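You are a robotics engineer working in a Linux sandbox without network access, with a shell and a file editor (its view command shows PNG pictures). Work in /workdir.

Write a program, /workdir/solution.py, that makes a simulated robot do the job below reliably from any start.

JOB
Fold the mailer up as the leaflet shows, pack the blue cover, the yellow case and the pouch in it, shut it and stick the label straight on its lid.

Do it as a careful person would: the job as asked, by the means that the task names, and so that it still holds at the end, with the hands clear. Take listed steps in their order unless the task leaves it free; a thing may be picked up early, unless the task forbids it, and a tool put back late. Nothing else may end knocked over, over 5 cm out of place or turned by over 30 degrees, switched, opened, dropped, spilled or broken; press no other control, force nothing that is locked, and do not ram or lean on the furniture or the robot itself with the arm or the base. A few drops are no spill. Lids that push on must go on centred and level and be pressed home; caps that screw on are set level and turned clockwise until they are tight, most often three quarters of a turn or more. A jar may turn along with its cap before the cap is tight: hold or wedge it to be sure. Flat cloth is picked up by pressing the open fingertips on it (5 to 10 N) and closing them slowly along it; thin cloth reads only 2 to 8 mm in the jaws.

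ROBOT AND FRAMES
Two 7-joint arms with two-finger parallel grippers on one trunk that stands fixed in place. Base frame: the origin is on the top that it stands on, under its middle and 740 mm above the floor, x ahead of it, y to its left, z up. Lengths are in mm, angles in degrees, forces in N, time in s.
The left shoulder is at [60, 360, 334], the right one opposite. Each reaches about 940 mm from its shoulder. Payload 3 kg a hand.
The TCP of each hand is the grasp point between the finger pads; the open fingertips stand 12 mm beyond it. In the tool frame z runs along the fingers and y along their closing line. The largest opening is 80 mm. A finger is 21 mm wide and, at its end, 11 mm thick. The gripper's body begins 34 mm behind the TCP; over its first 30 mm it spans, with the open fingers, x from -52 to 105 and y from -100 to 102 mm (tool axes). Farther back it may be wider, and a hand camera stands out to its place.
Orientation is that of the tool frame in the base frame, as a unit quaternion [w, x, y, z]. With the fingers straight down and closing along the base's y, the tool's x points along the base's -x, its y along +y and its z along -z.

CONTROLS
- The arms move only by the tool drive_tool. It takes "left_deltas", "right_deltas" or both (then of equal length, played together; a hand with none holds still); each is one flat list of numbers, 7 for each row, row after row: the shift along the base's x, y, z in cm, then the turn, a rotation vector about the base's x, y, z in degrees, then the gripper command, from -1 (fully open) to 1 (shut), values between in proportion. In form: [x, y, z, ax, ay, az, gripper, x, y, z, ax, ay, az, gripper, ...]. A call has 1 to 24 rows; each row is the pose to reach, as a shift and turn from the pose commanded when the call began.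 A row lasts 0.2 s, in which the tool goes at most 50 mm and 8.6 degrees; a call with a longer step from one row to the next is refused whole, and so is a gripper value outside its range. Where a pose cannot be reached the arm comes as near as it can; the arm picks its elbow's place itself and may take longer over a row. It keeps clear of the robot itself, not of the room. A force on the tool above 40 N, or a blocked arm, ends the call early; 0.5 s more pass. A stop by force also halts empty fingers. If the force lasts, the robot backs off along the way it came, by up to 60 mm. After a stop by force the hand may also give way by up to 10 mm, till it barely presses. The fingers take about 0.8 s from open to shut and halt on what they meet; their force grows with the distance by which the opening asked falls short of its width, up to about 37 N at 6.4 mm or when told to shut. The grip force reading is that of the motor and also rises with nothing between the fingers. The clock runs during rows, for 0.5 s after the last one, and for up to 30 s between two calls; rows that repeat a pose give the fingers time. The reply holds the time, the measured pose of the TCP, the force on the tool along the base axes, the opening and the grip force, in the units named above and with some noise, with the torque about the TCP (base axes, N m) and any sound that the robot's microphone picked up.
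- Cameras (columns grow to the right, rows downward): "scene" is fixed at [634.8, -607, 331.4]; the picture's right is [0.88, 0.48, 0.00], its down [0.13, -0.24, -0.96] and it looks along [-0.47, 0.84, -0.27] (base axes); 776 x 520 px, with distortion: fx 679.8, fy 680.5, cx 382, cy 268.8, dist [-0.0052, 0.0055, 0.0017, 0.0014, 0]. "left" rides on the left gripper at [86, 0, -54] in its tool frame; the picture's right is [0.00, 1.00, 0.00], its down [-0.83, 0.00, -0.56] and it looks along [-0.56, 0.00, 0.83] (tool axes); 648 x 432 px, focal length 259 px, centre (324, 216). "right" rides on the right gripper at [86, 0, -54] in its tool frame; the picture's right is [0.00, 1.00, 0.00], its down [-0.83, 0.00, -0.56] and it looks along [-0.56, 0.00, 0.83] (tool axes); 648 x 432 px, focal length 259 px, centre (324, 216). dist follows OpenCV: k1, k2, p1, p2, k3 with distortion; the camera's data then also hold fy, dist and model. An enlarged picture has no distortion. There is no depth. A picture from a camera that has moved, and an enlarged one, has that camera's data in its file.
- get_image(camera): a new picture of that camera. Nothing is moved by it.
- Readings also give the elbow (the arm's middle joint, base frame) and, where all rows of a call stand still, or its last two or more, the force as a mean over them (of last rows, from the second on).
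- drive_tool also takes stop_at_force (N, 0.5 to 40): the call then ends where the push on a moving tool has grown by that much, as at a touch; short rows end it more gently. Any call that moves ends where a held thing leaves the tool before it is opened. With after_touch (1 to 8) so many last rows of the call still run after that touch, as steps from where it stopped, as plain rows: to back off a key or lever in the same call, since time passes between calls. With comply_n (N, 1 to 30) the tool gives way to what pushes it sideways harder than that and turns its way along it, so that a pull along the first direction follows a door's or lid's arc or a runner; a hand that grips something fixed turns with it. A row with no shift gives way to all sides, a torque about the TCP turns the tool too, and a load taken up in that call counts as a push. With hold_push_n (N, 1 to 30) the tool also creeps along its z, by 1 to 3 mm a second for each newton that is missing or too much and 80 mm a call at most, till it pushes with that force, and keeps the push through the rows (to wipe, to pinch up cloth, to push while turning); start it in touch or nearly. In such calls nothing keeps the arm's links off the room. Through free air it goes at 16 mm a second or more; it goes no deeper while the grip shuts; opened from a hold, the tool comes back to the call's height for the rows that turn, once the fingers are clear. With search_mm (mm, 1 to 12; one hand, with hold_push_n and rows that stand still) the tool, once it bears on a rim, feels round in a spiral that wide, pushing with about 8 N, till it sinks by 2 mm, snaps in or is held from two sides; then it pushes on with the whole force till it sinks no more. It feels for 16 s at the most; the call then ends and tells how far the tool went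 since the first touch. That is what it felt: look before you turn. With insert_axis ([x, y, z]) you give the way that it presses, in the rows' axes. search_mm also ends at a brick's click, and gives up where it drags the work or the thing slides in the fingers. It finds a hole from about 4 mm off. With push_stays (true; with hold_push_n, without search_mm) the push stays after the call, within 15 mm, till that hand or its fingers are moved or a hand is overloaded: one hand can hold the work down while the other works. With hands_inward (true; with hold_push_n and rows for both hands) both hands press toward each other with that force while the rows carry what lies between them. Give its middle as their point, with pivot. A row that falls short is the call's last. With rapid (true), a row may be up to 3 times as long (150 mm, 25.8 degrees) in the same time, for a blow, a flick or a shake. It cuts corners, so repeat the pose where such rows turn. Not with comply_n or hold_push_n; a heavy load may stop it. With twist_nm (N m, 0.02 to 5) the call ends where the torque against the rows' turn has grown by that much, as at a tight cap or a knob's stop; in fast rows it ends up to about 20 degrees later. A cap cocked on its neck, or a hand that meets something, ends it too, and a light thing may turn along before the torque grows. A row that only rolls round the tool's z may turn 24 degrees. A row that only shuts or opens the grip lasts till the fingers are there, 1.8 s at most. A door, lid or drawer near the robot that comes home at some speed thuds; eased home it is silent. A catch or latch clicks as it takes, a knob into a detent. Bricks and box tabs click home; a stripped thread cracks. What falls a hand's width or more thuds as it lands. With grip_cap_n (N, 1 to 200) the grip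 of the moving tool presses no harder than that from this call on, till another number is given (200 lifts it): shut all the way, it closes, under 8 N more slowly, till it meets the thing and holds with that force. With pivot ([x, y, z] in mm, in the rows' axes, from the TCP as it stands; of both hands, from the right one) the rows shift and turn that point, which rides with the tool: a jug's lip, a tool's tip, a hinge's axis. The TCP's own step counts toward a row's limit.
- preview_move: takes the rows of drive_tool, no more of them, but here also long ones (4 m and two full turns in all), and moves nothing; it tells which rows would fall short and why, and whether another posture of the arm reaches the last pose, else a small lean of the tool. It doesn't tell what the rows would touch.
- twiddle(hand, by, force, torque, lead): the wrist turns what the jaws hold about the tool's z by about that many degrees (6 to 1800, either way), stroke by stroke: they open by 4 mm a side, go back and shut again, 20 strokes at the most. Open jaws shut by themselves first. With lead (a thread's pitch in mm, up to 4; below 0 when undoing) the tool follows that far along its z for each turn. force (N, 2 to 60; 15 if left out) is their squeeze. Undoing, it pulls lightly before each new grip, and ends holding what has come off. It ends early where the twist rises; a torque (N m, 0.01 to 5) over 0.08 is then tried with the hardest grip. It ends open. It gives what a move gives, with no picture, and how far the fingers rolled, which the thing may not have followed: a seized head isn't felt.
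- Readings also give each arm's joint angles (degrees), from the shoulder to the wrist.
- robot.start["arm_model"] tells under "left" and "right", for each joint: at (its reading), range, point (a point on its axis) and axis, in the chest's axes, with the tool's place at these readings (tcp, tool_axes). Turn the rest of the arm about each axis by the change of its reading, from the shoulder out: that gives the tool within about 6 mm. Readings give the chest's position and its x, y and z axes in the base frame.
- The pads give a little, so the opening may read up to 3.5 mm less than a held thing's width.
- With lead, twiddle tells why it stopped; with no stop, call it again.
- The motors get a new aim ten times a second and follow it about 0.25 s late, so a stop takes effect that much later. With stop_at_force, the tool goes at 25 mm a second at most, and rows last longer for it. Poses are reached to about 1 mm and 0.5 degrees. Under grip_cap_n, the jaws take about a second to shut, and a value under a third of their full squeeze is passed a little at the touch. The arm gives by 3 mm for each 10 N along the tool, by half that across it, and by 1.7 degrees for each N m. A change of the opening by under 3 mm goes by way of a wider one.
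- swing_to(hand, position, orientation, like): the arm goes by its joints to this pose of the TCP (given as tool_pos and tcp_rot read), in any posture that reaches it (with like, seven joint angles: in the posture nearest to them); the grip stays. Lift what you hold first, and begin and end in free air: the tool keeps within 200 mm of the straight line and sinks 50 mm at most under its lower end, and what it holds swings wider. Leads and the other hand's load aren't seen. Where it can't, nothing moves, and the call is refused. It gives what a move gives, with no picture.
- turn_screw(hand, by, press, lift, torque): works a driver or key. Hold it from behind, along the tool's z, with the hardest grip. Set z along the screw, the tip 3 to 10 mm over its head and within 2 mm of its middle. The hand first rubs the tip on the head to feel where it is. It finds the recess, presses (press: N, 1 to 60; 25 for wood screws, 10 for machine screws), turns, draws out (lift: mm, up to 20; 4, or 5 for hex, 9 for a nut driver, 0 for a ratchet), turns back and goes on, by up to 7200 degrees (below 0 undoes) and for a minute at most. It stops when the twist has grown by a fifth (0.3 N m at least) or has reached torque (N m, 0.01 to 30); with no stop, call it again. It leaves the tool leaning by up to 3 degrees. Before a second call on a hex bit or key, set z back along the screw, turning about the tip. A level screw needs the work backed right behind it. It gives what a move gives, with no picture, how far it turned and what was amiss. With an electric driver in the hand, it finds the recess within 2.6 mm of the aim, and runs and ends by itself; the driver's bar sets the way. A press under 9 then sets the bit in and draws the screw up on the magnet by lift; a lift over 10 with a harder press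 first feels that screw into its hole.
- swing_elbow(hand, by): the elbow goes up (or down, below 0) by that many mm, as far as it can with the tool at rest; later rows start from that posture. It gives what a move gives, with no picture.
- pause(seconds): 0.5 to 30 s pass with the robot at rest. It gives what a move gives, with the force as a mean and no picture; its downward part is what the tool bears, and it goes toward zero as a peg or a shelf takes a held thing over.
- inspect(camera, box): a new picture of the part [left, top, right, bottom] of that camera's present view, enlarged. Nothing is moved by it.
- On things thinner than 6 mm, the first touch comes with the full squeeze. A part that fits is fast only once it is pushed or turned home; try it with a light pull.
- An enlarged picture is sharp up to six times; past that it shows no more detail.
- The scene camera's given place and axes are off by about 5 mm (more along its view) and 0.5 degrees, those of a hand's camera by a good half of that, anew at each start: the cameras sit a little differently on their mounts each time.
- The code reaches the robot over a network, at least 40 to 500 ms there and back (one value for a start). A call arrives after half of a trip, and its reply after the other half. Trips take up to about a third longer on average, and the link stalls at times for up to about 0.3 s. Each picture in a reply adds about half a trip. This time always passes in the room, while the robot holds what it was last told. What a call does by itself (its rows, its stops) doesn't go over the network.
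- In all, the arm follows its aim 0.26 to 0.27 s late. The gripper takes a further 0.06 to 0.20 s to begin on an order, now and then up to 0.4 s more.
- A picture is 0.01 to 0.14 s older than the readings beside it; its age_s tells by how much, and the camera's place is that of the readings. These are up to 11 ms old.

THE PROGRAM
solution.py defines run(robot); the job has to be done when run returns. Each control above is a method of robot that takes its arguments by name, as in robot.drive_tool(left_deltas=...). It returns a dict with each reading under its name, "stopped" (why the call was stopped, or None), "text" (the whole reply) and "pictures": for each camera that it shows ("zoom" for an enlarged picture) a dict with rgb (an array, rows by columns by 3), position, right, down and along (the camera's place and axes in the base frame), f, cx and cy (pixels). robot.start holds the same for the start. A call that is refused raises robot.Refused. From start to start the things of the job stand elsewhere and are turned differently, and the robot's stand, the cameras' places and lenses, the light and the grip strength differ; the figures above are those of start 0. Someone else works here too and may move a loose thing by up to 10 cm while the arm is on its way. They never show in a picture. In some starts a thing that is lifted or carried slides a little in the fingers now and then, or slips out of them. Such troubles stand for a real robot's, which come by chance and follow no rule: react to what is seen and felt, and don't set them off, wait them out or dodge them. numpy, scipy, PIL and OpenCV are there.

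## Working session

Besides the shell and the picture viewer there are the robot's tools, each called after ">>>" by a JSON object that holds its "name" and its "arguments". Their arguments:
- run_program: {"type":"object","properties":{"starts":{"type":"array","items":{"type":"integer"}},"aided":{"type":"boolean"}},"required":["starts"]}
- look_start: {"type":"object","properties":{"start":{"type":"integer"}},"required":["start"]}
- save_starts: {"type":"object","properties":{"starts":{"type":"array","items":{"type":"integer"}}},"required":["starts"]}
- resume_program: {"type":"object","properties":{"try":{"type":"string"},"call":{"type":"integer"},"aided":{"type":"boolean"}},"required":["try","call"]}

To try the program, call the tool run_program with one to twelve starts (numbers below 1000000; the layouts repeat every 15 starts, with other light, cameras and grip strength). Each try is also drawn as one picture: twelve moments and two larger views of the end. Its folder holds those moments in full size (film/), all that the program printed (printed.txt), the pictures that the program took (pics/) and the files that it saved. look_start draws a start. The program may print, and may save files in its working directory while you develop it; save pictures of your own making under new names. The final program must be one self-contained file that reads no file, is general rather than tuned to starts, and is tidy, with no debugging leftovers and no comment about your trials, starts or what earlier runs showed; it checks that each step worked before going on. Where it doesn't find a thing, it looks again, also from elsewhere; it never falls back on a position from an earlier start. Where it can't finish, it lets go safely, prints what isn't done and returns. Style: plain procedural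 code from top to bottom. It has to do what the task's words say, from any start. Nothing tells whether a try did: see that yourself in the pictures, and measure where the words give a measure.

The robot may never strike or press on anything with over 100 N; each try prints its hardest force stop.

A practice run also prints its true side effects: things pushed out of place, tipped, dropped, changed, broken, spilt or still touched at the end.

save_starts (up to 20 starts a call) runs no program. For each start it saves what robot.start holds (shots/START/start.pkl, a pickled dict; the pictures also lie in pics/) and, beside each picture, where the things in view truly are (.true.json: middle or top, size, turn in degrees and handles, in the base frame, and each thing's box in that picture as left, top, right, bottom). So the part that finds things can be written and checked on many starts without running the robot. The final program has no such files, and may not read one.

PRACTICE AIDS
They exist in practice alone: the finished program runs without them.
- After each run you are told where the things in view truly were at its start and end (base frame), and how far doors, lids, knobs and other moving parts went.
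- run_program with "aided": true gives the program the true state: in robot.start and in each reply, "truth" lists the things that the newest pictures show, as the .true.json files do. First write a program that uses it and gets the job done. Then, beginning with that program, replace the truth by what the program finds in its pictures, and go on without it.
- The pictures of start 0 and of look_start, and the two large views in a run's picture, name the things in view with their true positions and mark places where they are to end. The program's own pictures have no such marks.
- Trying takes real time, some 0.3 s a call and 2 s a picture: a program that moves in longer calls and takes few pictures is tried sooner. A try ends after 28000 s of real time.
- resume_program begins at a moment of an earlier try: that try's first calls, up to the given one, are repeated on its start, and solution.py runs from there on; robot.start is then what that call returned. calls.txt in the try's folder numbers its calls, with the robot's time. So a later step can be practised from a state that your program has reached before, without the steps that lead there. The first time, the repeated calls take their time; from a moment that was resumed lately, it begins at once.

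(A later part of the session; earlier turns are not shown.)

```bash
cd /workdir; sed -n 1,450p main.py
```

```text
"""Fold a roll-end tuck-top mailer, pack three things in it, shut it and label it.

Lengths are in mm and angles in degrees. The mailer's own axes are X, along its length to its
right side, and Y, from its front wall to its back wall. A side is -1 (left) or 1 (right).
A waypoint is (place, rotation, opening, rows); whatever is left out or None stays as it is.
A step that goes wrong raises RuntimeError and is tried again after a new look.
"""
from itertools import product

import cv2
import numpy as np
from numpy.lib.stride_tricks import sliding_window_view
from scipy.ndimage import map_coordinates
from scipy.spatial.transform import Rotation

UP = np.array([0.0, 0.0, 1.0])
SETTLE = (None, None, None, 2)
SIDE = {-1: 'left', 1: 'right'}
HELPER = {-1: 'right', 1: 'left'}
HOLDER = {-1: 'left', 1: 'right'}
SIDE_POSTURE = {-1: [27, 31, 9, 136, 100, 60, 10], 1: [9, 38, -25, 128, 67, 88, 10]}
ROLL_POSTURE = {-1: [-53, 62, 85, 125, -29, 51, -161], 1: [14, 13, -31, 117, 30, 86, -64]}
ITEMS = {'blue cover': (182, 50), 'yellow case': (150, 50), 'pouch': (84, 42)}
ITEM_HEIGHT = 16
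MAIN_CREASES = ('front', 'back', 'lid', 'tuck')
LID_HEIGHT = 64
LABEL_HEIGHT = 75
LABEL_PLACE = (22, 7)

link = {}    # the robot, its last reply, the hand that moved last and the one that holds the mailer
aim = {}     # hand: the place, rotation and opening last asked for
drift = {}   # hand: how far it stands from that place
mount = {}   # (hand, 0 to 5): error of its camera's given place and turn
cast = {}    # hand: its camera's colour cast
room = {}    # the table's edge, the tray, the feeder and the label
box = {}     # the mailer's x, y, yaw and crease angles


# ---------------------------------------------------------------- geometry

def sin(angle):
    return np.sin(np.radians(angle))


def cos(angle):
    return np.cos(np.radians(angle))


def vec(*values):
    return np.array(values, float)


def heading(angle):
    return vec(cos(angle), sin(angle), 0)


def wrapped(angle, period=360):
    return (angle + period / 2) % period - period / 2


def turn(axis, angle):
    return Rotation.from_rotvec(axis * np.radians(angle)).as_matrix()


def tool(fingers, camera):
    """Hand rotation from the way the fingers point and the side that the camera is on."""
    z = fingers / np.linalg.norm(fingers)
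    x = camera - z * (camera @ z)
    x = x / np.linalg.norm(x)
    return np.column_stack([x, np.cross(z, x), z])


def upright(camera_heading):
    return tool(-UP, heading(camera_heading))


def tips(place, rotation, opening=None, rows=None):
    """Waypoint that puts the middle between the fingertips at this place."""
    return place - 12 * rotation[:, 2], rotation, opening, rows


def jaws(opening, rows=3):
    return None, None, opening, rows


def box_axes():
    return vec(box['x'], box['y'], 0), heading(box['yaw']), heading(box['yaw'] + 90)


def slope(angle):
    """Direction that rises by this angle from the mailer's forward direction."""
    return -box_axes()[2] * cos(angle) + UP * sin(angle)


def lid_angle():
    return 180 - box['back'] - box['lid']


def on_lid(angle, reach):
    """Point on the lid's middle line, this far from its hinge, with the lid at this angle."""
    o, _, Y = box_axes()
    return o + 65.6 * Y + 64.7 * UP + reach * slope(angle)


def mirrored(half):
    return half + [(-x, y) for x, y in half[::-1]]


def blank_panels():
    """name: (parent, outward direction, distance of the crease, outline in the flat blank)."""
    panels = {
        'base': (None, (0, 1), 0, mirrored([(108, -59), (108, 59)])),
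        'front': ('base', (0, -1), 59, mirrored([(105, -122), (105, -59)])),
        'back': ('base', (0, 1), 59, mirrored([(105, 59), (105, 122.5)])),
        'lid': ('back', (0, 1), 122.5, mirrored([(98, 122.5), (98, 237)])),
        'tuck': ('lid', (0, 1), 237, mirrored([(93, 237), (93, 272), (90, 283), (82, 291), (71, 294)])),
    }
    ear = [(105, 62), (159.5, 62), (159.5, 103), (136, 118), (105, 120)]
    wing = [(98, 123), (113, 129), (124, 136.5), (136.5, 150), (151, 173), (151, 211), (98, 230)]
    for side, name in SIDE.items():
        for part, parent, crease, outline in [
                ('front ear', 'front', 105, [(x, -y) for x, y in ear]),
                ('back ear', 'back', 105, ear),
                ('wing', 'lid', 98, wing),
                ('wall', 'base', 108, [(108, -60), (171.5, -60), (171.5, 60), (108, 60)]),
                ('rim', name + ' wall', 171.5, [(171.5, -57), (178, -56), (178, 56), (171.5, 57)]),
                ('lining', name + ' rim', 178, [(178, -56), (239, -54), (239, 54), (178, 56)])]:
            panels[name + ' ' + part] = (parent, (side, 0), crease, [(side * x, y) for x, y in outline])
    return panels


PANELS = blank_panels()


def mailer_slabs(state):
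    """The corners of both faces of every panel, for this pose and these crease angles."""
    frames = {None: (turn(UP, state['yaw']), vec(state['x'], state['y'], 1.5))}
    slabs = []
    for name, (parent, outward, crease, outline) in PANELS.items():
        rotation, origin = frames[parent]
        outward = vec(*outward, 0)
        fold = turn(np.cross(outward, UP), state.get(name, 0))
        origin = origin + rotation @ (crease * (outward - fold @ outward))
        rotation = rotation @ fold
        frames[name] = rotation, origin
        middle = origin + np.array(outline, float) @ rotation[:, :2].T
        slabs.append(np.vstack([middle + 1.5 * rotation[:, 2], middle - 1.5 * rotation[:, 2]]))
    return slabs


def gap_to(points, x, y, yaw, length, width):
    """Least distance of the points from a rectangle on the table; below 0 inside it."""
    local = np.abs((points - vec(x, y, 0)) @ turn(UP, yaw))[:, :2] - vec(length, width) / 2
    return (np.linalg.norm(np.maximum(local, 0), axis=1) + np.minimum(local.max(axis=1), 0)).min()


def clear_y(x, y, yaw):
    """The y nearest to the wanted one at which the mailer keeps clear of tray, feeder and trunk."""
    slabs = mailer_slabs({**box, 'x': x, 'y': y, 'yaw': yaw})
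    points = np.vstack([np.linspace(slab, np.roll(slab, 1, axis=0), 8).reshape(-1, 3) for slab in slabs])
    low = points[points[:, 2] < 25]

    def cost(shift):
        offset = vec(0, shift, 0)
        gap = min(gap_to(low + offset, *room['tray'], 220, 240),
                  gap_to(points + offset, *room['feeder'], 120, 118),
                  gap_to(points + offset, 0, 0, 0, 0, 0) - 50)
        return abs(shift) + 10 * max(0, 22 - gap)
    return y + min(range(-90, 91, 3), key=cost)


def near_edge(inside, y, yaw):
    """Mailer pose with its middle this far inside the table's edge."""
    return room['edge'] - inside, y, yaw


# ---------------------------------------------------------------- moving

def expect(condition, complaint):
    if not condition:
        raise RuntimeError(complaint)


def reading(hand, name):
    return link['reply'][hand + '_' + name]


def measured(hand):
    w, x, y, z = reading(hand, 'tcp_rot')
    return vec(*reading(hand, 'tool_pos')), Rotation.from_quat([x, y, z, w]).as_matrix()


def pinching(hand):
    return 1.2 < reading(hand, 'width') < 8


def carrying(hand):
    return aim[hand][2] == 0 and reading(hand, 'width') > 8


def rows_through(hand, waypoints, speed, spin):
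    """Cut waypoints into rows of at most this many mm and degrees."""
    place, rotation, opening = aim[hand]
    rows = []
    for waypoint in waypoints:
        to, facing, width, count = (*waypoint, None, None, None)[:4]
        shift = np.zeros(3) if to is None else to - place
        twist = np.zeros(3) if facing is None else Rotation.from_matrix(facing @ rotation.T).as_rotvec()
        opening = opening if width is None else width
        needed = max(np.linalg.norm(shift) / speed, np.degrees(np.linalg.norm(twist)) / spin)
        count = max(count or 1, int(np.ceil(needed - 1e-6)))
        for part in np.arange(1, count + 1) / count:
            rows.append((place + part * shift, Rotation.from_rotvec(part * twist).as_matrix() @ rotation, opening))
        place, rotation, _ = rows[-1]
    return rows


def as_deltas(hand, rows):
    origin = aim[hand][0] + drift.get(hand, 0)
    return [float(value) for place, rotation, opening in rows
            for value in [*(place - origin) / 10,
                          *Rotation.from_matrix(rotation @ aim[hand][1].T).as_rotvec(degrees=True),
                          np.clip(1 - opening / 40, -1, 1)]]


def drive(paths, holder=None, may_bump=False, **options):
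    """Play the rows of one hand or both; tells whether a touch or bump that was allowed for ended them."""
    may_bump = may_bump or 'stop_at_force' in options
    done = 0
    while done < len(next(iter(paths.values()))):
        link['mover'] = list(paths)[-1]
        deltas = {hand + '_deltas': as_deltas(hand, rows[done:done + 24]) for hand, rows in paths.items()}
        reply = link['reply'] = link['robot'].drive_tool(**deltas, **options)
        link['clicks'] += str(reply.get('heard', '')).count('click')
        stopped = reply['stopped'] or ''
        short, missed = 'out of reach' in reply['text'], 0
        for hand, rows in paths.items():
            aim[hand] = rows[done:done + 24][-1]
            error = measured(hand)[0] - aim[hand][0]
            missed = max(missed, np.linalg.norm(error))
            drift.pop(hand, None)
            if stopped or short or 'hold_push_n' in options:
                aim[hand] = (*measured(hand), aim[hand][2])
            elif np.linalg.norm(reading(hand, 'wrist_force')) < 2.5:
                drift[hand] = np.clip(error * (0.5 if np.linalg.norm(error) < 4 else 0.9), -5, 5)
        expect(not holder or reading(holder, 'width') > 1.2, f'the {holder} hand lost its grip')
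        expect(stopped or not short or missed < 12, 'the hand cannot reach its place')
        if 'left the tool' in stopped:
            done += int(stopped.split('row ')[1].split()[0]) - 1
        elif may_bump and ('as was asked' in stopped or f'({link["mover"]} hand)' in stopped):
            return True
        elif stopped:
            raise RuntimeError(stopped)
        else:
            done += 24
    return False


def move(hand, waypoints, speed=40, spin=8, **options):
    return drive({hand: rows_through(hand, waypoints, speed, spin)}, **options)


def shift(hand, offset, speed=40, **options):
    return move(hand, [(aim[hand][0] + offset,)], speed, **options)


def swing(hand, waypoint, posture):
    """Go through free air to a pose, in the arm posture nearest to the given one."""
    place, rotation = waypoint[:2]
    x, y, z, w = Rotation.from_matrix(rotation).as_quat().tolist()
    link['mover'] = hand
    try:
        link['reply'] = link['robot'].swing_to(
            hand=hand, position=place.tolist(), orientation=[w, x, y, z], like=[float(q) for q in posture])
    except link['robot'].Refused:
        move(hand, [(place, rotation)])
        return
    drift.pop(hand, None)
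    arrived = np.linalg.norm(measured(hand)[0] - place) < 4
    aim[hand] = (*((place, rotation) if arrived else measured(hand)), aim[hand][2])
    expect(not link['reply']['stopped'], link['reply']['stopped'])


def reachable(hand, waypoints):
    rows = [(place, rotation, aim[hand][2]) for place, rotation in waypoints]
    return 'fall short' not in link['robot'].preview_move(**{hand + '_deltas': as_deltas(hand, rows)})['text']


def wait(seconds):
    link['reply'] = link['robot'].pause(seconds=seconds)


def touch(hand, direction, distance=15, force=3, speed=2):
    expect(shift(hand, distance * direction, speed, stop_at_force=force), 'nothing was felt where the card should be')


def withdraw(hand, opening=30, distance=60, rise=0):
    """Open the fingers and draw them back along their length."""
    place, rotation, _ = aim[hand]
    back = place - distance * rotation[:, 2]
    if link['holder'] == hand:
        link['holder'] = None
    move(hand, [jaws(opening), (back,), (back + rise * UP,)])


def park(hand):
    """Take a hand up and over the work to its own side."""
    x, y, z = aim[hand][0]
    move(hand, [(vec(x, y, max(z, 290)),), (vec(480, 450 if hand == 'left' else -250, 310),)])
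    if hand == 'left':
        swing(hand, (vec(450, 560, 260), upright(120)), [20, 0, 5, 140, 0, 50, 0])
    else:
        swing(hand, (vec(450, -480, 300), upright(200)), [-10, -15, 0, 140, 0, 55, -30])


# ---------------------------------------------------------------- seeing

def without_gaps(image, size):
    return cv2.morphologyEx(image, cv2.MORPH_CLOSE, np.ones((size, size)))


def photo(hand):
    """A picture of a hand's camera, with a map from 0 to 1 for each colour that matters."""
    picture = link['robot'].get_image(camera=hand)['pictures'][hand]
    light = np.log(cv2.GaussianBlur(picture['rgb'].astype(np.float32), (0, 0), 0.7) + 6)
    red, yellow = light[..., 0] - light[..., 1], light[..., 1] - light[..., 2]
    if hand not in cast:
        green = (red < 0.06) & (abs(yellow - red - 0.23) < 0.12)
        cast[hand] = np.median(red[green]) + 0.04, np.median(yellow[green]) - 0.16
    red, yellow = red - cast[hand][0], yellow - cast[hand][1]
    maps = {
        'card': np.minimum((0.8 * red + 0.6 * yellow - 0.09) / 0.26, 1.2 - 4 * abs(yellow - 1.75 * red + 0.055)),
        'table': (yellow - 1.3 * red - 0.04) / 0.14,
        'bright': (light.mean(axis=2) - 3.6) / 2,
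        'blue cover': (-red - yellow - 0.05) / 0.45,
        'yellow case': (yellow - red - 0.25) / 0.4,
        'pouch': np.minimum((red - yellow - 0.03) / 0.3, (red - 0.1) / 0.15),
    }
    maps = {name: np.clip(values, 0, 1).astype(np.float32) for name, values in maps.items()}
    for name, size in [('bright', 5)] + [(name, 7) for name in ITEMS]:
        maps[name] = without_gaps(maps[name], size)
    return {'hand': hand, 'position': vec(*picture['position']), 'f': picture['f'],
            'axes': np.column_stack([picture['right'], picture['down'], picture['along']]),
            'centre': vec(picture['cx'], picture['cy']) - 0.5, **maps}


def project(picture, points, state=None):
    """Pixels of these points, with the camera's mount corrected."""
    errors = {**mount, **(state or {})}
    error = vec(*[errors[picture['hand'], part] for part in range(6)])
    local = ((points - picture['position']) @ picture['axes'] - error[:3]) @ turn(error[3:], 1)
    return picture['centre'] + picture['f'] * local[..., :2] / np.maximum(local[..., 2:], 5)


def sample(image, pixels, outside=0):
    column, row = np.moveaxis(pixels, -1, 0)
    return map_coordinates(image, [row, column], order=1, cval=outside)


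def block(state, length, width, height, corner=0):
    """The corners of a block with its middle at x, y, z."""
    outline = mirrored([(length / 2 - corner, -width / 2), (length / 2, corner - width / 2),
                        (length / 2, width / 2 - corner), (length / 2 - corner, width / 2)])
    corners = np.array([(x, y, z) for x, y in outline for z in (-height / 2, height / 2)])
    rotation = turn(UP, state['yaw']) @ turn(vec(state.get('roll', 0), state.get('tilt', 0), 0), 1)
    return vec(state['x'], state['y'], state['z']) + corners @ rotation.T


def frame_points(length, width, z, step=12):
    """Points round a rectangle."""
    corners = np.array([(-1, -1), (1, -1), (1, 1), (-1, 1), (-1, -1)]) * vec(length, width) / 2
    return np.array([(*point, z) for a, b in zip(corners, corners[1:])
                     for point in np.linspace(a, b, int(np.linalg.norm(b - a) / step) + 1, endpoint=False)])


def search(pictures, pattern, xs, ys, yaws):
    """For each yaw, the best place on a grid for a pattern of (points, colour, weight); best first."""
    places = np.stack(np.meshgrid(xs, ys, [0.0]), axis=-1).reshape(-1, 1, 3)
    found = []
    for yaw in yaws:
        score = np.zeros(len(places))
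        for picture in pictures:
            for points, colour, weight in pattern:
                pixels = project(picture, places + points @ turn(UP, yaw).T)
                score += weight * sample(picture[colour], pixels, 0.2).mean(axis=1) / len(pictures)
        x, y, _ = places[score.argmax(), 0]
        found.append({'score': score.max(), 'x': x, 'y': y, 'yaw': float(yaw)})
    return sorted(found, key=lambda pose: -pose['score'])


def edge_marks(picture, colour, slabs, state, reach, contrast):
    """Spots on the outline of convex slabs, and where across it the colour ends in the picture."""
    image = picture[colour]
    corners = project(picture, np.vstack(slabs), state)
    cover = np.zeros(image.shape, np.uint8)
    spots, first = [], 0
    for slab in slabs:
        hull = first + cv2.convexHull(corners[first:first + len(slab)].astype(np.float32), returnPoints=False).ravel()
        first += len(slab)
        cv2.fillConvexPoly(cover, np.round(corners[hull]).astype(np.int32), 1)
        if ((slab - picture['position']) @ picture['axes'][:, 2]).min() > 5:
            for a, b in zip(hull, np.roll(hull, -1)):
                count = min(int(np.linalg.norm(corners[b] - corners[a]) / 4), 150)
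                spots += [(a, b, (index + 0.5) / count) for index in range(count)]
    spots = np.array(spots).reshape(-1, 3)
    a, b, part = spots[:, 0].astype(int), spots[:, 1].astype(int), spots[:, 2:]
    along = corners[b] - corners[a]
    points = corners[a] + part * along
    normals = along[:, ::-1] * vec(1, -1) / np.linalg.norm(along, axis=1, keepdims=True)
    free = sample(cover, points + 2.5 * normals, 1) + sample(cover, points + 5 * normals, 1) == 0
    a, b, part, points, normals = a[free], b[free], part[free], points[free], normals[free]

    offsets = np.arange(-reach, reach + 0.1, 0.5)
    across = np.arange(-reach - 2.5, reach + 2.6, 0.5)
    profiles = sample(image, points[:, None] + across[:, None] * normals[:, None], np.nan)
    steps = np.nan_to_num(sliding_window_view(profiles, 11, axis=1) @ vec(1, 2, 2, 2, 2, 0, -2, -2, -2, -2, -1) / 9)
    best = np.argmax(steps * (1 - 0.3 * (offsets / reach) ** 2), axis=1)
    rows = np.arange(len(best))
    peak = np.maximum(steps - 0.7 * steps[rows, best, None], 0) * (abs(offsets - offsets[best, None]) <= 2) + 1e-9
    gaps = peak @ offsets / peak.sum(axis=1)
    weights = np.clip(steps[rows, best] / contrast - 1, 0, 1)
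    return a, b, part, normals, points + gaps[:, None] * normals, gaps, weights


def fit(pictures, colour, shape, state, spreads, reaches=(12, 8, 5, 3, 3), contrast=0.25):
    """Adjust a state till its shape's outline lies on the colour's edges.

    'match' is the share of the outline that does; 'merit' also grows with its length.
    """
    keys = list(spreads)
    prior, spread = vec(*[state[key] for key in keys]), vec(*spreads.values())

    def stated(change):
        return {**state, **dict(zip(keys, prior + change * spread))}

    def misses(change):
        trial = stated(change)
        points = np.vstack(shape(trial))
        errors = []
        for picture, (a, b, part, normals, edges, _, _) in zip(pictures, marks):
            corners = project(picture, points, trial)
            errors.append(((corners[a] + part * (corners[b] - corners[a]) - edges) * normals).sum(axis=1))
        return np.concatenate(errors)

    change = np.zeros(len(keys))
    for reach in reaches:
        marks = [edge_marks(picture, colour, shape(stated(change)), stated(change), reach, contrast) for picture in pictures]
        errors = misses(change)
        slopes = np.column_stack([misses(change + 0.01 * unit) - errors for unit in np.eye(len(keys))]) / 0.01
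        step = np.zeros(len(keys))
```

```bash
cd /workdir; sed -n 450,900p main.py
```

```text
        step = np.zeros(len(keys))
        for _ in range(6):
            trust = 0.15 * np.concatenate([mark[-1] for mark in marks]) / (1 + ((errors + slopes @ step) / (0.3 * reach)) ** 2)
            step = -np.linalg.solve(slopes.T * trust @ slopes + np.eye(len(keys)), slopes.T * trust @ errors + change)
        change = change + step
    hits = np.concatenate([(abs(gaps) < 2) * weights for *_, gaps, weights in marks])
    return {**stated(change), 'match': hits.sum() / max(len(hits), 20), 'merit': (1.4 * hits - 0.4).sum()}


def best_of(states):
    return max(states, key=lambda state: state['merit'])


def card_pattern():
    """Points spread over the mailer's panels, in its own axes: on card, and never on the bare table."""
    slabs = mailer_slabs({**box, 'x': 0, 'y': 0, 'yaw': 0})
    points = np.vstack([0.6 * slab[:len(slab) // 2] + 0.4 * slab.mean(axis=0) for slab in slabs])
    return [(points, 'card', 1), (points, 'table', -2)]


def find_blank(pictures):
    """Find the flat blank and use it to correct the mounts of both cameras; tells whether it is there."""
    guesses = search(pictures[:2], card_pattern(), range(100, 420, 8), range(40, 460, 8), range(20, 161, 4))
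    loose = {'x': 15, 'y': 15, 'yaw': 8}
    state = best_of(fit(pictures, 'card', mailer_slabs, {**box, **guess}, loose) for guess in guesses[:3])
    mounts = {(hand, part): (2, 2, 3.5, 0.25, 0.25, 0.25)[part] for hand, part in mount}
    state = fit(pictures, 'card', mailer_slabs, {**state, **mount}, {**loose, **mounts}, (6, 4, 3, 3))
    if state['match'] > 0.5:
        mount.update({key: state[key] for key in mount})
        box.update({key: state[key] for key in loose})
    return state['match'] > 0.5


def find_mailer(picture, creases):
    """The mailer's pose and these crease angles: first near what is expected, then all round it."""
    if box['lid'] > 45:
        picture = {**picture, 'card': without_gaps(picture['card'], 9)}
    spreads = {name: 12 if name in creases and name in MAIN_CREASES else 1.5
               for name in PANELS if name != 'base' and (box[name] or name in creases)}
    near, loose = {'x': 2.5, 'y': 2.5, 'yaw': 1.2, **spreads}, {'x': 15, 'y': 15, 'yaw': 8, **spreads}
    state = fit([picture], 'card', mailer_slabs, box, near)
    if state['match'] < 0.6:
        steps = np.arange(-120, 121, 8)
        guesses = search([picture], card_pattern(), box['x'] + steps, box['y'] + steps, box['yaw'] + steps / 2.5)
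        other = best_of(fit([picture], 'card', mailer_slabs, {**box, **guess}, loose, (24, 16, 10, 6, 4, 3, 3))
                        for guess in [box] + guesses[:4])
        state = other if other['merit'] > state['merit'] + 25 else state
    for name in creases:
        other = best_of(fit([picture], 'card', mailer_slabs, {**state, name: angle}, {name: 20}, (30, 15, 6, 3))
                        for angle in (-15, 5, 30, 55, 80))
        if other['merit'] > state['merit'] + 15 and abs(other[name] - state[name]) > 10:
            state = fit([picture], 'card', mailer_slabs, other, near)
    return {key: state[key] for key in ('x', 'y', 'yaw', *creases)} if state['match'] > 0.34 else None


def find_edge(pictures):
    """The x at which the table ends, with the thin wooden rim round its top."""
    xs = np.arange(250, 520.0)
    points = np.stack(np.meshgrid(xs, np.arange(-100, 700, 5.0), [0.0]), axis=-1)[:, :, 0]
    share = np.max([sample(picture['table'], project(picture, points)) for picture in pictures], axis=0).mean(axis=0)
    return xs[np.argmax(np.cumsum(share - 0.2))] + 3


def find_tray(picture):
    rim = frame_points(212, 232, 11, 20)
    beside = np.vstack([frame_points(188, 208, 6, 40), frame_points(240, 260, 0, 40)])
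    pose = search([picture], [(rim, 'card', 1), (beside, 'card', -1)],
                  range(80, 360, 5), range(-300, -40, 5), range(0, 180, 3))[0]
    return (pose['x'], pose['y'], pose['yaw']) if pose['score'] > 0.25 else None


def fit_label(picture, guesses, z):
    pose = best_of(fit([picture], 'bright', lambda state: [block(state, 90, 70, 0.2)], {**guess, 'z': z},
                       {'x': 5, 'y': 5, 'yaw': 4}, (12, 8, 5, 3, 3), 0.06) for guess in guesses)
    return (pose['x'], pose['y'], pose['yaw']) if pose['match'] > 0.5 else None


def find_label(picture, x, y, within):
    """The middle of the label on its dark feeder and the heading of its free edge."""
    paper = np.vstack([frame_points(82, 62, LABEL_HEIGHT), frame_points(50, 30, LABEL_HEIGHT)])
    feeder = frame_points(106, 96, LABEL_HEIGHT)
    near = np.arange(-within, within + 1, 5)
    guesses = search([picture], [(paper, 'bright', 1), (feeder[feeder[:, 0] < 10], 'bright', -1)],
                     x + near, y + near, range(-70, 71, 5))
    return fit_label(picture, guesses[:10], LABEL_HEIGHT) if guesses[0]['score'] > 0.3 else None


def find_label_on_lid(picture):
    paper, card = frame_points(80, 60, LID_HEIGHT), frame_points(100, 84, LID_HEIGHT)
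    near = np.arange(-60, 61, 4)
    pose = search([picture], [(paper, 'card', -1), (card, 'card', 1)],
                  box['x'] + near, box['y'] + near, box['yaw'] - 90 + near / 2)[0]
    return fit_label(picture, [pose], LID_HEIGHT) if pose['score'] > 0.5 else None


def item_slabs(name, state):
    length, width = vec(*ITEMS[name]) + state['plump']
    return [np.vstack([block(state, length, width, 7, 4), block(state, length - 7, width - 7, 15, 2)])]


def find_item(picture, name, x, y, z, within):
    """An item's pose, if it shows within this distance of a place; it may lie higher, or tilted."""
    length, width = ITEMS[name]
    face = z + 6 * np.sign(picture['position'][2] - z)
    pattern = [(frame_points(length - gap, width - gap, face, 12), name, np.sign(gap) / 2) for gap in (20, 7, -7, -20)]
    near = np.linspace(-within, within, min(within // 2 + 1, 45))
    guess = search([picture], pattern, x + near, y + near, range(-90, 90, 6))[0]
    if guess['score'] < 0.35:
        return None
    guess.update(z=z, tilt=0, roll=0, plump=0)
    level, free = [fit([picture], name, lambda state: item_slabs(name, state), guess,
                       {'x': 10, 'y': 10, 'yaw': 6, **spreads}, (24, 24, 16, 10, 6, 4, 3, 3))
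                   for spreads in ({'z': 1.2, 'tilt': 0.5, 'plump': 2}, {'z': 20, 'tilt': 12, 'roll': 8, 'plump': 0.3})]
    pose = free if free['match'] > level['match'] + 0.12 else level
    return pose if pose['match'] > 0.4 else None


def find_item_in_hand(picture, name):
    """The pose of a held item in the tool's axes."""
    place, rotation = measured(picture['hand'])
    view = {**picture, 'position': (picture['position'] - place) @ rotation, 'axes': rotation.T @ picture['axes']}
    return find_item(view, name, 0, 0, 10, 60)


def look(hand, thing, finder, *details):
    """What a finder makes of the hand's picture; if nothing, it looks again from higher up and from aside."""
    place = aim[hand][0]
    for aside in (None, vec(0, 0, 40), vec(40, 30, 80), vec(40, -30, 80)):
        if aside is not None:
            move(hand, [(place + aside,), SETTLE])
        found = finder(photo(hand), *details)
        if found:
            return found
    raise RuntimeError(f'the {thing} is not in sight')


def look_at_mailer(hand, creases=()):
    box.update(look(hand, 'mailer', find_mailer, creases))


# ---------------------------------------------------------------- holding and sliding the mailer

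def front_grip(x, angle, skew, reach=48, side=1):
    """Hand pose astride the front wall, which stands at this angle."""
    o, X, Y = box_axes()
    wall = slope(angle)
    place = o + x * X - 59 * Y + 1.5 * UP + reach * wall
    return place, tool(-wall * cos(skew) - side * X * sin(skew), side * X)


def pinch(hand):
    move(hand, [jaws(0)])
    if not pinching(hand):
        move(hand, [jaws(0)])
    expect(pinching(hand), 'the card is not between the fingers')


def bear_down(hand):
    """Press the held mailer lightly on the table."""
    for _ in range(4):
        force = reading(hand, 'wrist_force')[2]
        if 3 < force < 11:
            return
        move(hand, [(aim[hand][0] + np.clip(0.3 * (force - 7), -2.5, 2.5) * UP, None, None, 2)])


def slide(hands, poses):
    """Slide the mailer through these poses; the first hand holds it, any other rides along."""
    o, _, _ = box_axes()
    pose = start = vec(box['x'], box['y'], box['yaw'])
    paths = {hand: [] for hand in hands}
    y = box['y']
    for goal in poses[-1:] if abs(wrapped(poses[-1][2] - box['yaw'])) < 6 else poses:
        way = vec(*goal) - pose
        way[2] = wrapped(way[2])
        count = int(max(np.linalg.norm(way[:2]) / 12, abs(way[2]) / 3.5)) + 2
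        for x, wanted, yaw in np.linspace(pose, pose + way, count + 1)[1:]:
            y += np.clip(clear_y(x, wanted, yaw) - y, -15, 15)
            about = turn(UP, yaw - start[2])
            for hand in hands:
                place, rotation, opening = aim[hand]
                paths[hand].append((vec(x, y, 0) + about @ (place - o), about @ rotation, opening))
        pose = pose + way
    before = measured(hands[0])
    try:
        drive(paths, holder=hands[0])
    finally:
        after = measured(hands[0])
        about = after[1] @ before[1].T
        yaw = np.degrees(np.arctan2(about[1, 0], about[0, 0]))
        o = after[0] + turn(UP, yaw) @ (o - before[0])
        box.update(x=o[0], y=o[1], yaw=box['yaw'] + yaw)


def hold_front(hand, x):
    """Have this hand grip the front wall from above, this far from its middle, and hold it upright."""
    if link['holder'] == hand and pinching(hand):
        return
    if link['holder'] == 'left':
        withdraw('left', rise=120)
        move('left', [(vec(room['edge'] + 70, 450, 250),)])
    if link['holder'] == 'right':
        withdraw('right', rise=120)
        move('right', [(vec(room['edge'] + 100, -170, 250),)])
        swing('left', front_grip(60, 85, 18, 170), [0, 10, 0, 140, 0, 60, -120])
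    side = 1 if hand == 'left' else -1
    move(hand, [(*front_grip(side * (x + 20), max(box['front'], 60), 18, 150, side), 30)])
    look_at_mailer(hand, ['front'] if box['front'] < 75 else [])
    angle = box['front']
    move(hand, [front_grip(side * (x + 12), angle, 18, 87, side), SETTLE])
    move(hand, [front_grip(side * x, angle, 18, 48, side), SETTLE], speed=12)
    pinch(hand)
    if angle < 75:
        move(hand, [front_grip(side * x, angle, 18, 48, side) for angle in np.linspace(angle, 90, 9)[1:]] + [SETTLE], holder=hand)
        box['front'] = 90
    link['holder'] = hand


def present(side):
    """Hold the mailer with this side jutting out over the table's edge."""
    hold_front(HOLDER[side], 80)
    slide([HOLDER[side]], [near_edge(2, 255, 118)] if side < 0 else [near_edge(30, 200, 88), near_edge(45, 140, 55)])
    bear_down(HOLDER[side])


# ---------------------------------------------------------------- the flat blank

def overhead(x, y, z):
    """Hand pose with the camera at this place, looking straight down."""
    rotation = tool(vec(-0.5625, 0, -0.8267), vec(-1, 0, 0))
    return vec(x, y, z) - rotation @ vec(86, 0, -54), rotation


def survey():
    """Look over the table from five places; if something is not found, again from higher up."""
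    for rise in (0, 40, 80):
        move('left', [jaws(0, 1)])
        swing('left', overhead(330, 480, 400 + rise), [-15, -16, 0, 136, -9, 92, -12])
        left = [photo('left')]
        move('left', [(vec(370, 440, 230 + rise), upright(90))])
        left.append(photo('left'))
        park('left')
        move('right', [jaws(0, 1)])
        swing('right', overhead(260, 110, 420 + rise), [48, 12, 7, 105, 26, 86, 48])
        right = [photo('right')]
        for view in ([(vec(300, 130, 260 + rise), upright(270)), (vec(330, 220, 230 + rise), upright(355))],
                     [(vec(260, 60, 240 + rise), upright(270))]):
            move('right', view)
            right.append(photo('right'))
        if find_blank([left[0], right[0], *left[1:], *right[1:]]):
            tray, label = find_tray(right[0]), find_label(left[0], 240, 600, 170)
            if tray and label:
                x, y, yaw = label
                room.update(edge=find_edge([left[0], right[0]]), tray=tray, label=label,
                            feeder=(x - 38 * cos(yaw), y - 38 * sin(yaw), yaw))
                return
    raise RuntimeError('the flat mailer, the tray or the label is not in sight')


def watch_blank(distance=190, creases=()):
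    move('right', [(vec(box['x'] + 10, box['y'] - distance, 250), upright(270), 0)])
    look_at_mailer('right', creases)


def corner_grip(angle=0):
    return front_grip(-95, angle, -45, 55)


def overhang_missing(x, yaw):
    """How much farther the front wall must jut out for a hand to pinch its left corner."""
    corner = x - 95 * cos(yaw) + 114 * sin(yaw)
    hand_reach = max(16, 52 * cos(yaw - 45) + 42 * cos(yaw + 45))
    return room['edge'] + hand_reach + 4 - corner


def drag_blank():
    """Press a fingertip on the blank and draw it toward the table's edge; it slips by about a fifth."""
    o, X, Y = box_axes()
    for way in range(8, 81, 2):
        swivel = np.clip(96 - box['yaw'], 0, 0.25 * way)
        if overhang_missing(box['x'] + way, box['yaw'] + swivel) < -5:
            break
    y = clear_y(box['x'] + way, max(box['y'], room['edge'] - 165), box['yaw'] + swivel)
    grip = 28 * Y - 145 * X
    move('right', [(o + grip + 75 * UP, upright(270), 0), (o + grip + 20 * UP,), SETTLE])
    touch('right', -UP)
    stroke = vec(way, np.clip(y - box['y'], -way, way), 0) + turn(UP, swivel) @ grip - grip
    move('right', [jaws(0, 4), (aim['right'][0] + stroke / 0.85, upright(270 + 1.3 * swivel))],
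         speed=8, hold_push_n=12, may_bump=True)
    shift('right', 50 * UP)
    box.update(x=box['x'] + way, yaw=box['yaw'] + swivel)


def pinch_corner(posture):
    """The left hand takes the flat front wall by its corner, watched by the right one."""
    def before():
        return corner_grip()[0] - 34 * box_axes()[2] + vec(4, 0, 0)

    camera, _, fingers = corner_grip()[1].T
    move('left', [jaws(30, 1)])
    swing('left', (before() + 120 * UP, tool(fingers * cos(15) - UP * sin(15), camera)), posture)
    move('left', [(before(),), SETTLE])
    look_at_mailer('right')
    expect(np.linalg.norm(before() - aim['left'][0]) < 12, 'the mailer has moved')
    move('left', [corner_grip(), SETTLE], speed=10)
    pinch('left')


def turn_blank():
    """Bring the blank to where its lid end juts out over the table's edge."""
    watch_blank()
    for _ in range(6):
        if overhang_missing(box['x'], box['yaw']) > 0:
            drag_blank()
            watch_blank()
    expect(overhang_missing(box['x'], box['yaw']) < 3, 'the front wall does not jut out')
    move('right', [(vec(box['x'] - 10, -70, 260), upright(270))])
    pinch_corner([36, 60, -2, 86, -8, 118, -96])
    slide(['left'], [near_edge(55, 264, max(box['yaw'], 95)), near_edge(28, 335, 180)])
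    withdraw('left', 40, 50, 150)
    watch_blank(230)
    expect(abs(wrapped(box['yaw'] - 180)) < 10 and abs(room['edge'] - box['x'] - 28) < 15, 'the blank did not follow')


def raise_back_wall():
    """Pin the base, lift the lid end from below and overbend the back crease so that it stays up."""
    o, X, Y = box_axes()
    rotation = tool(-UP * cos(22) + Y * sin(22), -Y)
    pin = np.clip(box['x'] - 320, 20, 50)
    place = o + pin * X - 36 * Y + 18.5 * UP
    clear = place + 75 * UP - 15 * Y, turn(X, -12) @ rotation
    swing('left', clear, [-24, 20, -10, 153, -120, -22, -5])
    move('left', [(place - 25 * rotation[:, 2], rotation, 60), (place - 6 * rotation[:, 2],)])
    touch('left', rotation[:, 2])
    move('left', [jaws(60, 6)], hold_push_n=25, push_stays=True)

    def finger(pitch, roll=0):
        return turn(Y, -roll) @ tool(-Y * cos(pitch) - UP * sin(pitch), UP)

    def behind(x, reach, angle):
        return o + x * X + 59 * Y + 1.5 * UP + reach * (Y * cos(angle) + UP * sin(angle))

    def lift(angle):
        pitch, roll = np.interp(angle, [10, 60], [48, 22]), np.interp(angle, [10, 50], [18, 0])
        return tips(behind(0.3 * angle - 62, 215, angle), finger(pitch, roll))

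    def bend(angle):
        facing = finger(np.interp(angle, [100, 140], [22, 35]))
        face = behind(pin - 38, 48, angle) + 1.5 * (Y * sin(angle) - UP * cos(angle))
        return tips(face + 10.5 * facing[:, 0] * np.clip((angle - 90) / 40, 0, 1), facing)

    ramp = finger(48, 18)
    swing('right', tips(behind(-62, 256, 0) + 100 * UP, ramp), [34, 19, 6, 138, 85, 39, 60])
    move('right', [tips(behind(-62, 256, 0) - 19 * UP, ramp, 0)], speed=20)
    move('right', [tips(behind(-62, 233, 0) - 19 * UP, ramp), tips(behind(-62, 231, 0) + 4 * UP, ramp),
                   tips(behind(-62, 222, 4), ramp)], speed=6)
    move('right', [lift(angle) for angle in range(10, 96, 5)], speed=20)
    move('right', [bend(92)], speed=15)
    move('right', [bend(angle) for angle in range(95, 151, 5)], speed=10)
    wait(9)
    move('right', [bend(angle) for angle in range(140, 49, -10)] + [(bend(50)[0] + 90 * Y + 10 * UP,)], speed=20)
    move('right', [(o + 260 * Y + 200 * UP, finger(35))])
    move('left', [(place - 25 * rotation[:, 2],), (clear[0] - 25 * Y, clear[1])])
    box.update(back=78, lid=-15)
    look_at_mailer('right', ['back', 'lid'])
    expect(box['back'] > 62, 'the back wall does not stay up')


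def raise_front_wall():
    """Fold the front wall up, bring the left side to the edge and take the wall at its right end."""
    if box['front'] < 25:
        pinch_corner([60, 50, -20, 110, -30, 130, -96])
        move('right', [(vec(room['edge'] + 60, -170, 260),)])
        move('left', [corner_grip(angle) for angle in range(5, 91, 5)], holder='left')
        box['front'] = 50
        slide(['left'], [near_edge(5, 320, 170), near_edge(-8, 270, 135), near_edge(-5, 252, 120), near_edge(15, 252, 112)])
        move('left', [corner_grip(angle) for angle in range(85, 49, -5)])
        withdraw('left', 40, 50)
        move('left', [front_grip(0, 50, 0, 125)])
    hold_front('left', 80)


# ---------------------------------------------------------------- ears, side walls and wings

def side_view(side, height=150):
    o, X, _ = box_axes()
    return o + 190 * side * X + height * UP, tool(-side * X * cos(22) - UP * sin(22), UP)


def hook(crease, out, along, outside, pitch):
    """Waypoints for two open fingers at a flap: away from its crease, outside its wall, and raised."""
    rotation = tool(-out * cos(pitch) - along * sin(pitch), along)
    return lambda away, lead, rise=0: tips(crease + away * out + (lead + 29.2) * outside + rise * UP, rotation, 40)


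def fold_ear(side, end, angle):
    """Sweep an ear round with one finger, then squeeze it against its wall with the other behind."""
    o, X, Y = box_axes()
    wall = end * Y * cos(angle) + UP * sin(angle)
    at = hook(o + 105 * side * X + 59 * end * Y + 1.5 * UP + 43 * wall, side * X, wall,
              end * Y * sin(angle) - UP * cos(angle), 22)
    hand = HELPER[side]
    move(hand, [at(75, 25, 45)])
    move(hand, [at(50, 25, 12), at(44, 25), SETTLE], speed=20)
    move(hand, [at(44, -5), at(38, -22), at(28, -35), at(-14, -35)], speed=8)
    move(hand, [jaws(14, 4)])
    wait(6)
    move(hand, [jaws(40), at(20, -35), at(50, -35, 12), at(75, -35, 45)], speed=15)


def fold_ears(side):
    hand, ears = HELPER[side], [SIDE[side] + ' front ear', SIDE[side] + ' back ear']
    present(side)
    swing(hand, side_view(side), SIDE_POSTURE[side])
    look_at_mailer(hand, ['back', 'lid'] + ears)
    for ear, end, angle in zip(ears, (-1, 1), (89, 86)):
        if box[ear] < 60:
            fold_ear(side, end, angle)
            box[ear] = 86
    move(hand, [side_view(side)])
    look_at_mailer(hand, ['back'] + ears)
    expect(min(box[ear] for ear in ears) > 60, 'an ear has sprung back')
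    link['clicks'] = 0


def roll_wall(side):
    """Lift a side wall from below and curl its lining in over the ears."""
    hand, name = HELPER[side], SIDE[side]
    o, X, Y = box_axes()
    out = side * X
    crease = o + 108 * out + 1.5 * UP + (-5 if side < 0 else -35) * Y
    length, low_pitch = (132.5, 33) if side < 0 else (135, 22)

    def across(angle):
        return out * cos(angle) + UP * sin(angle)

    def leading(place, pitch):
        return tips(place + 34.2 * across(pitch - 90), tool(-across(pitch), side * Y), 50)

    def lift(angle):
        reach = np.interp(angle, [0, 40, 60, 80, 104], [length - 8, length - 15, 111, 104, 97])
        return leading(crease + reach * across(angle), np.interp(angle, [30, 90], [low_pitch, 44]))

    def astride(height, pitch, opening, rows=None):
        place = crease + 2.5 * out + height * UP - opening / 2 * across(pitch - 90)
        return tips(place, tool(-across(pitch), side * Y), opening, rows)

    if hand == 'right':
        swing(hand, (vec(room['edge'] + 150, -60, 350), upright(270)), [-42, -5, 75, 118, 10, 65, -62])
    swing(hand, leading(crease + 200 * out + 250 * UP, 50), ROLL_POSTURE[side])
    move(hand, [leading(crease + 175 * out + 110 * UP, 40), leading(crease + 155 * out + 20 * UP, low_pitch)])
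```

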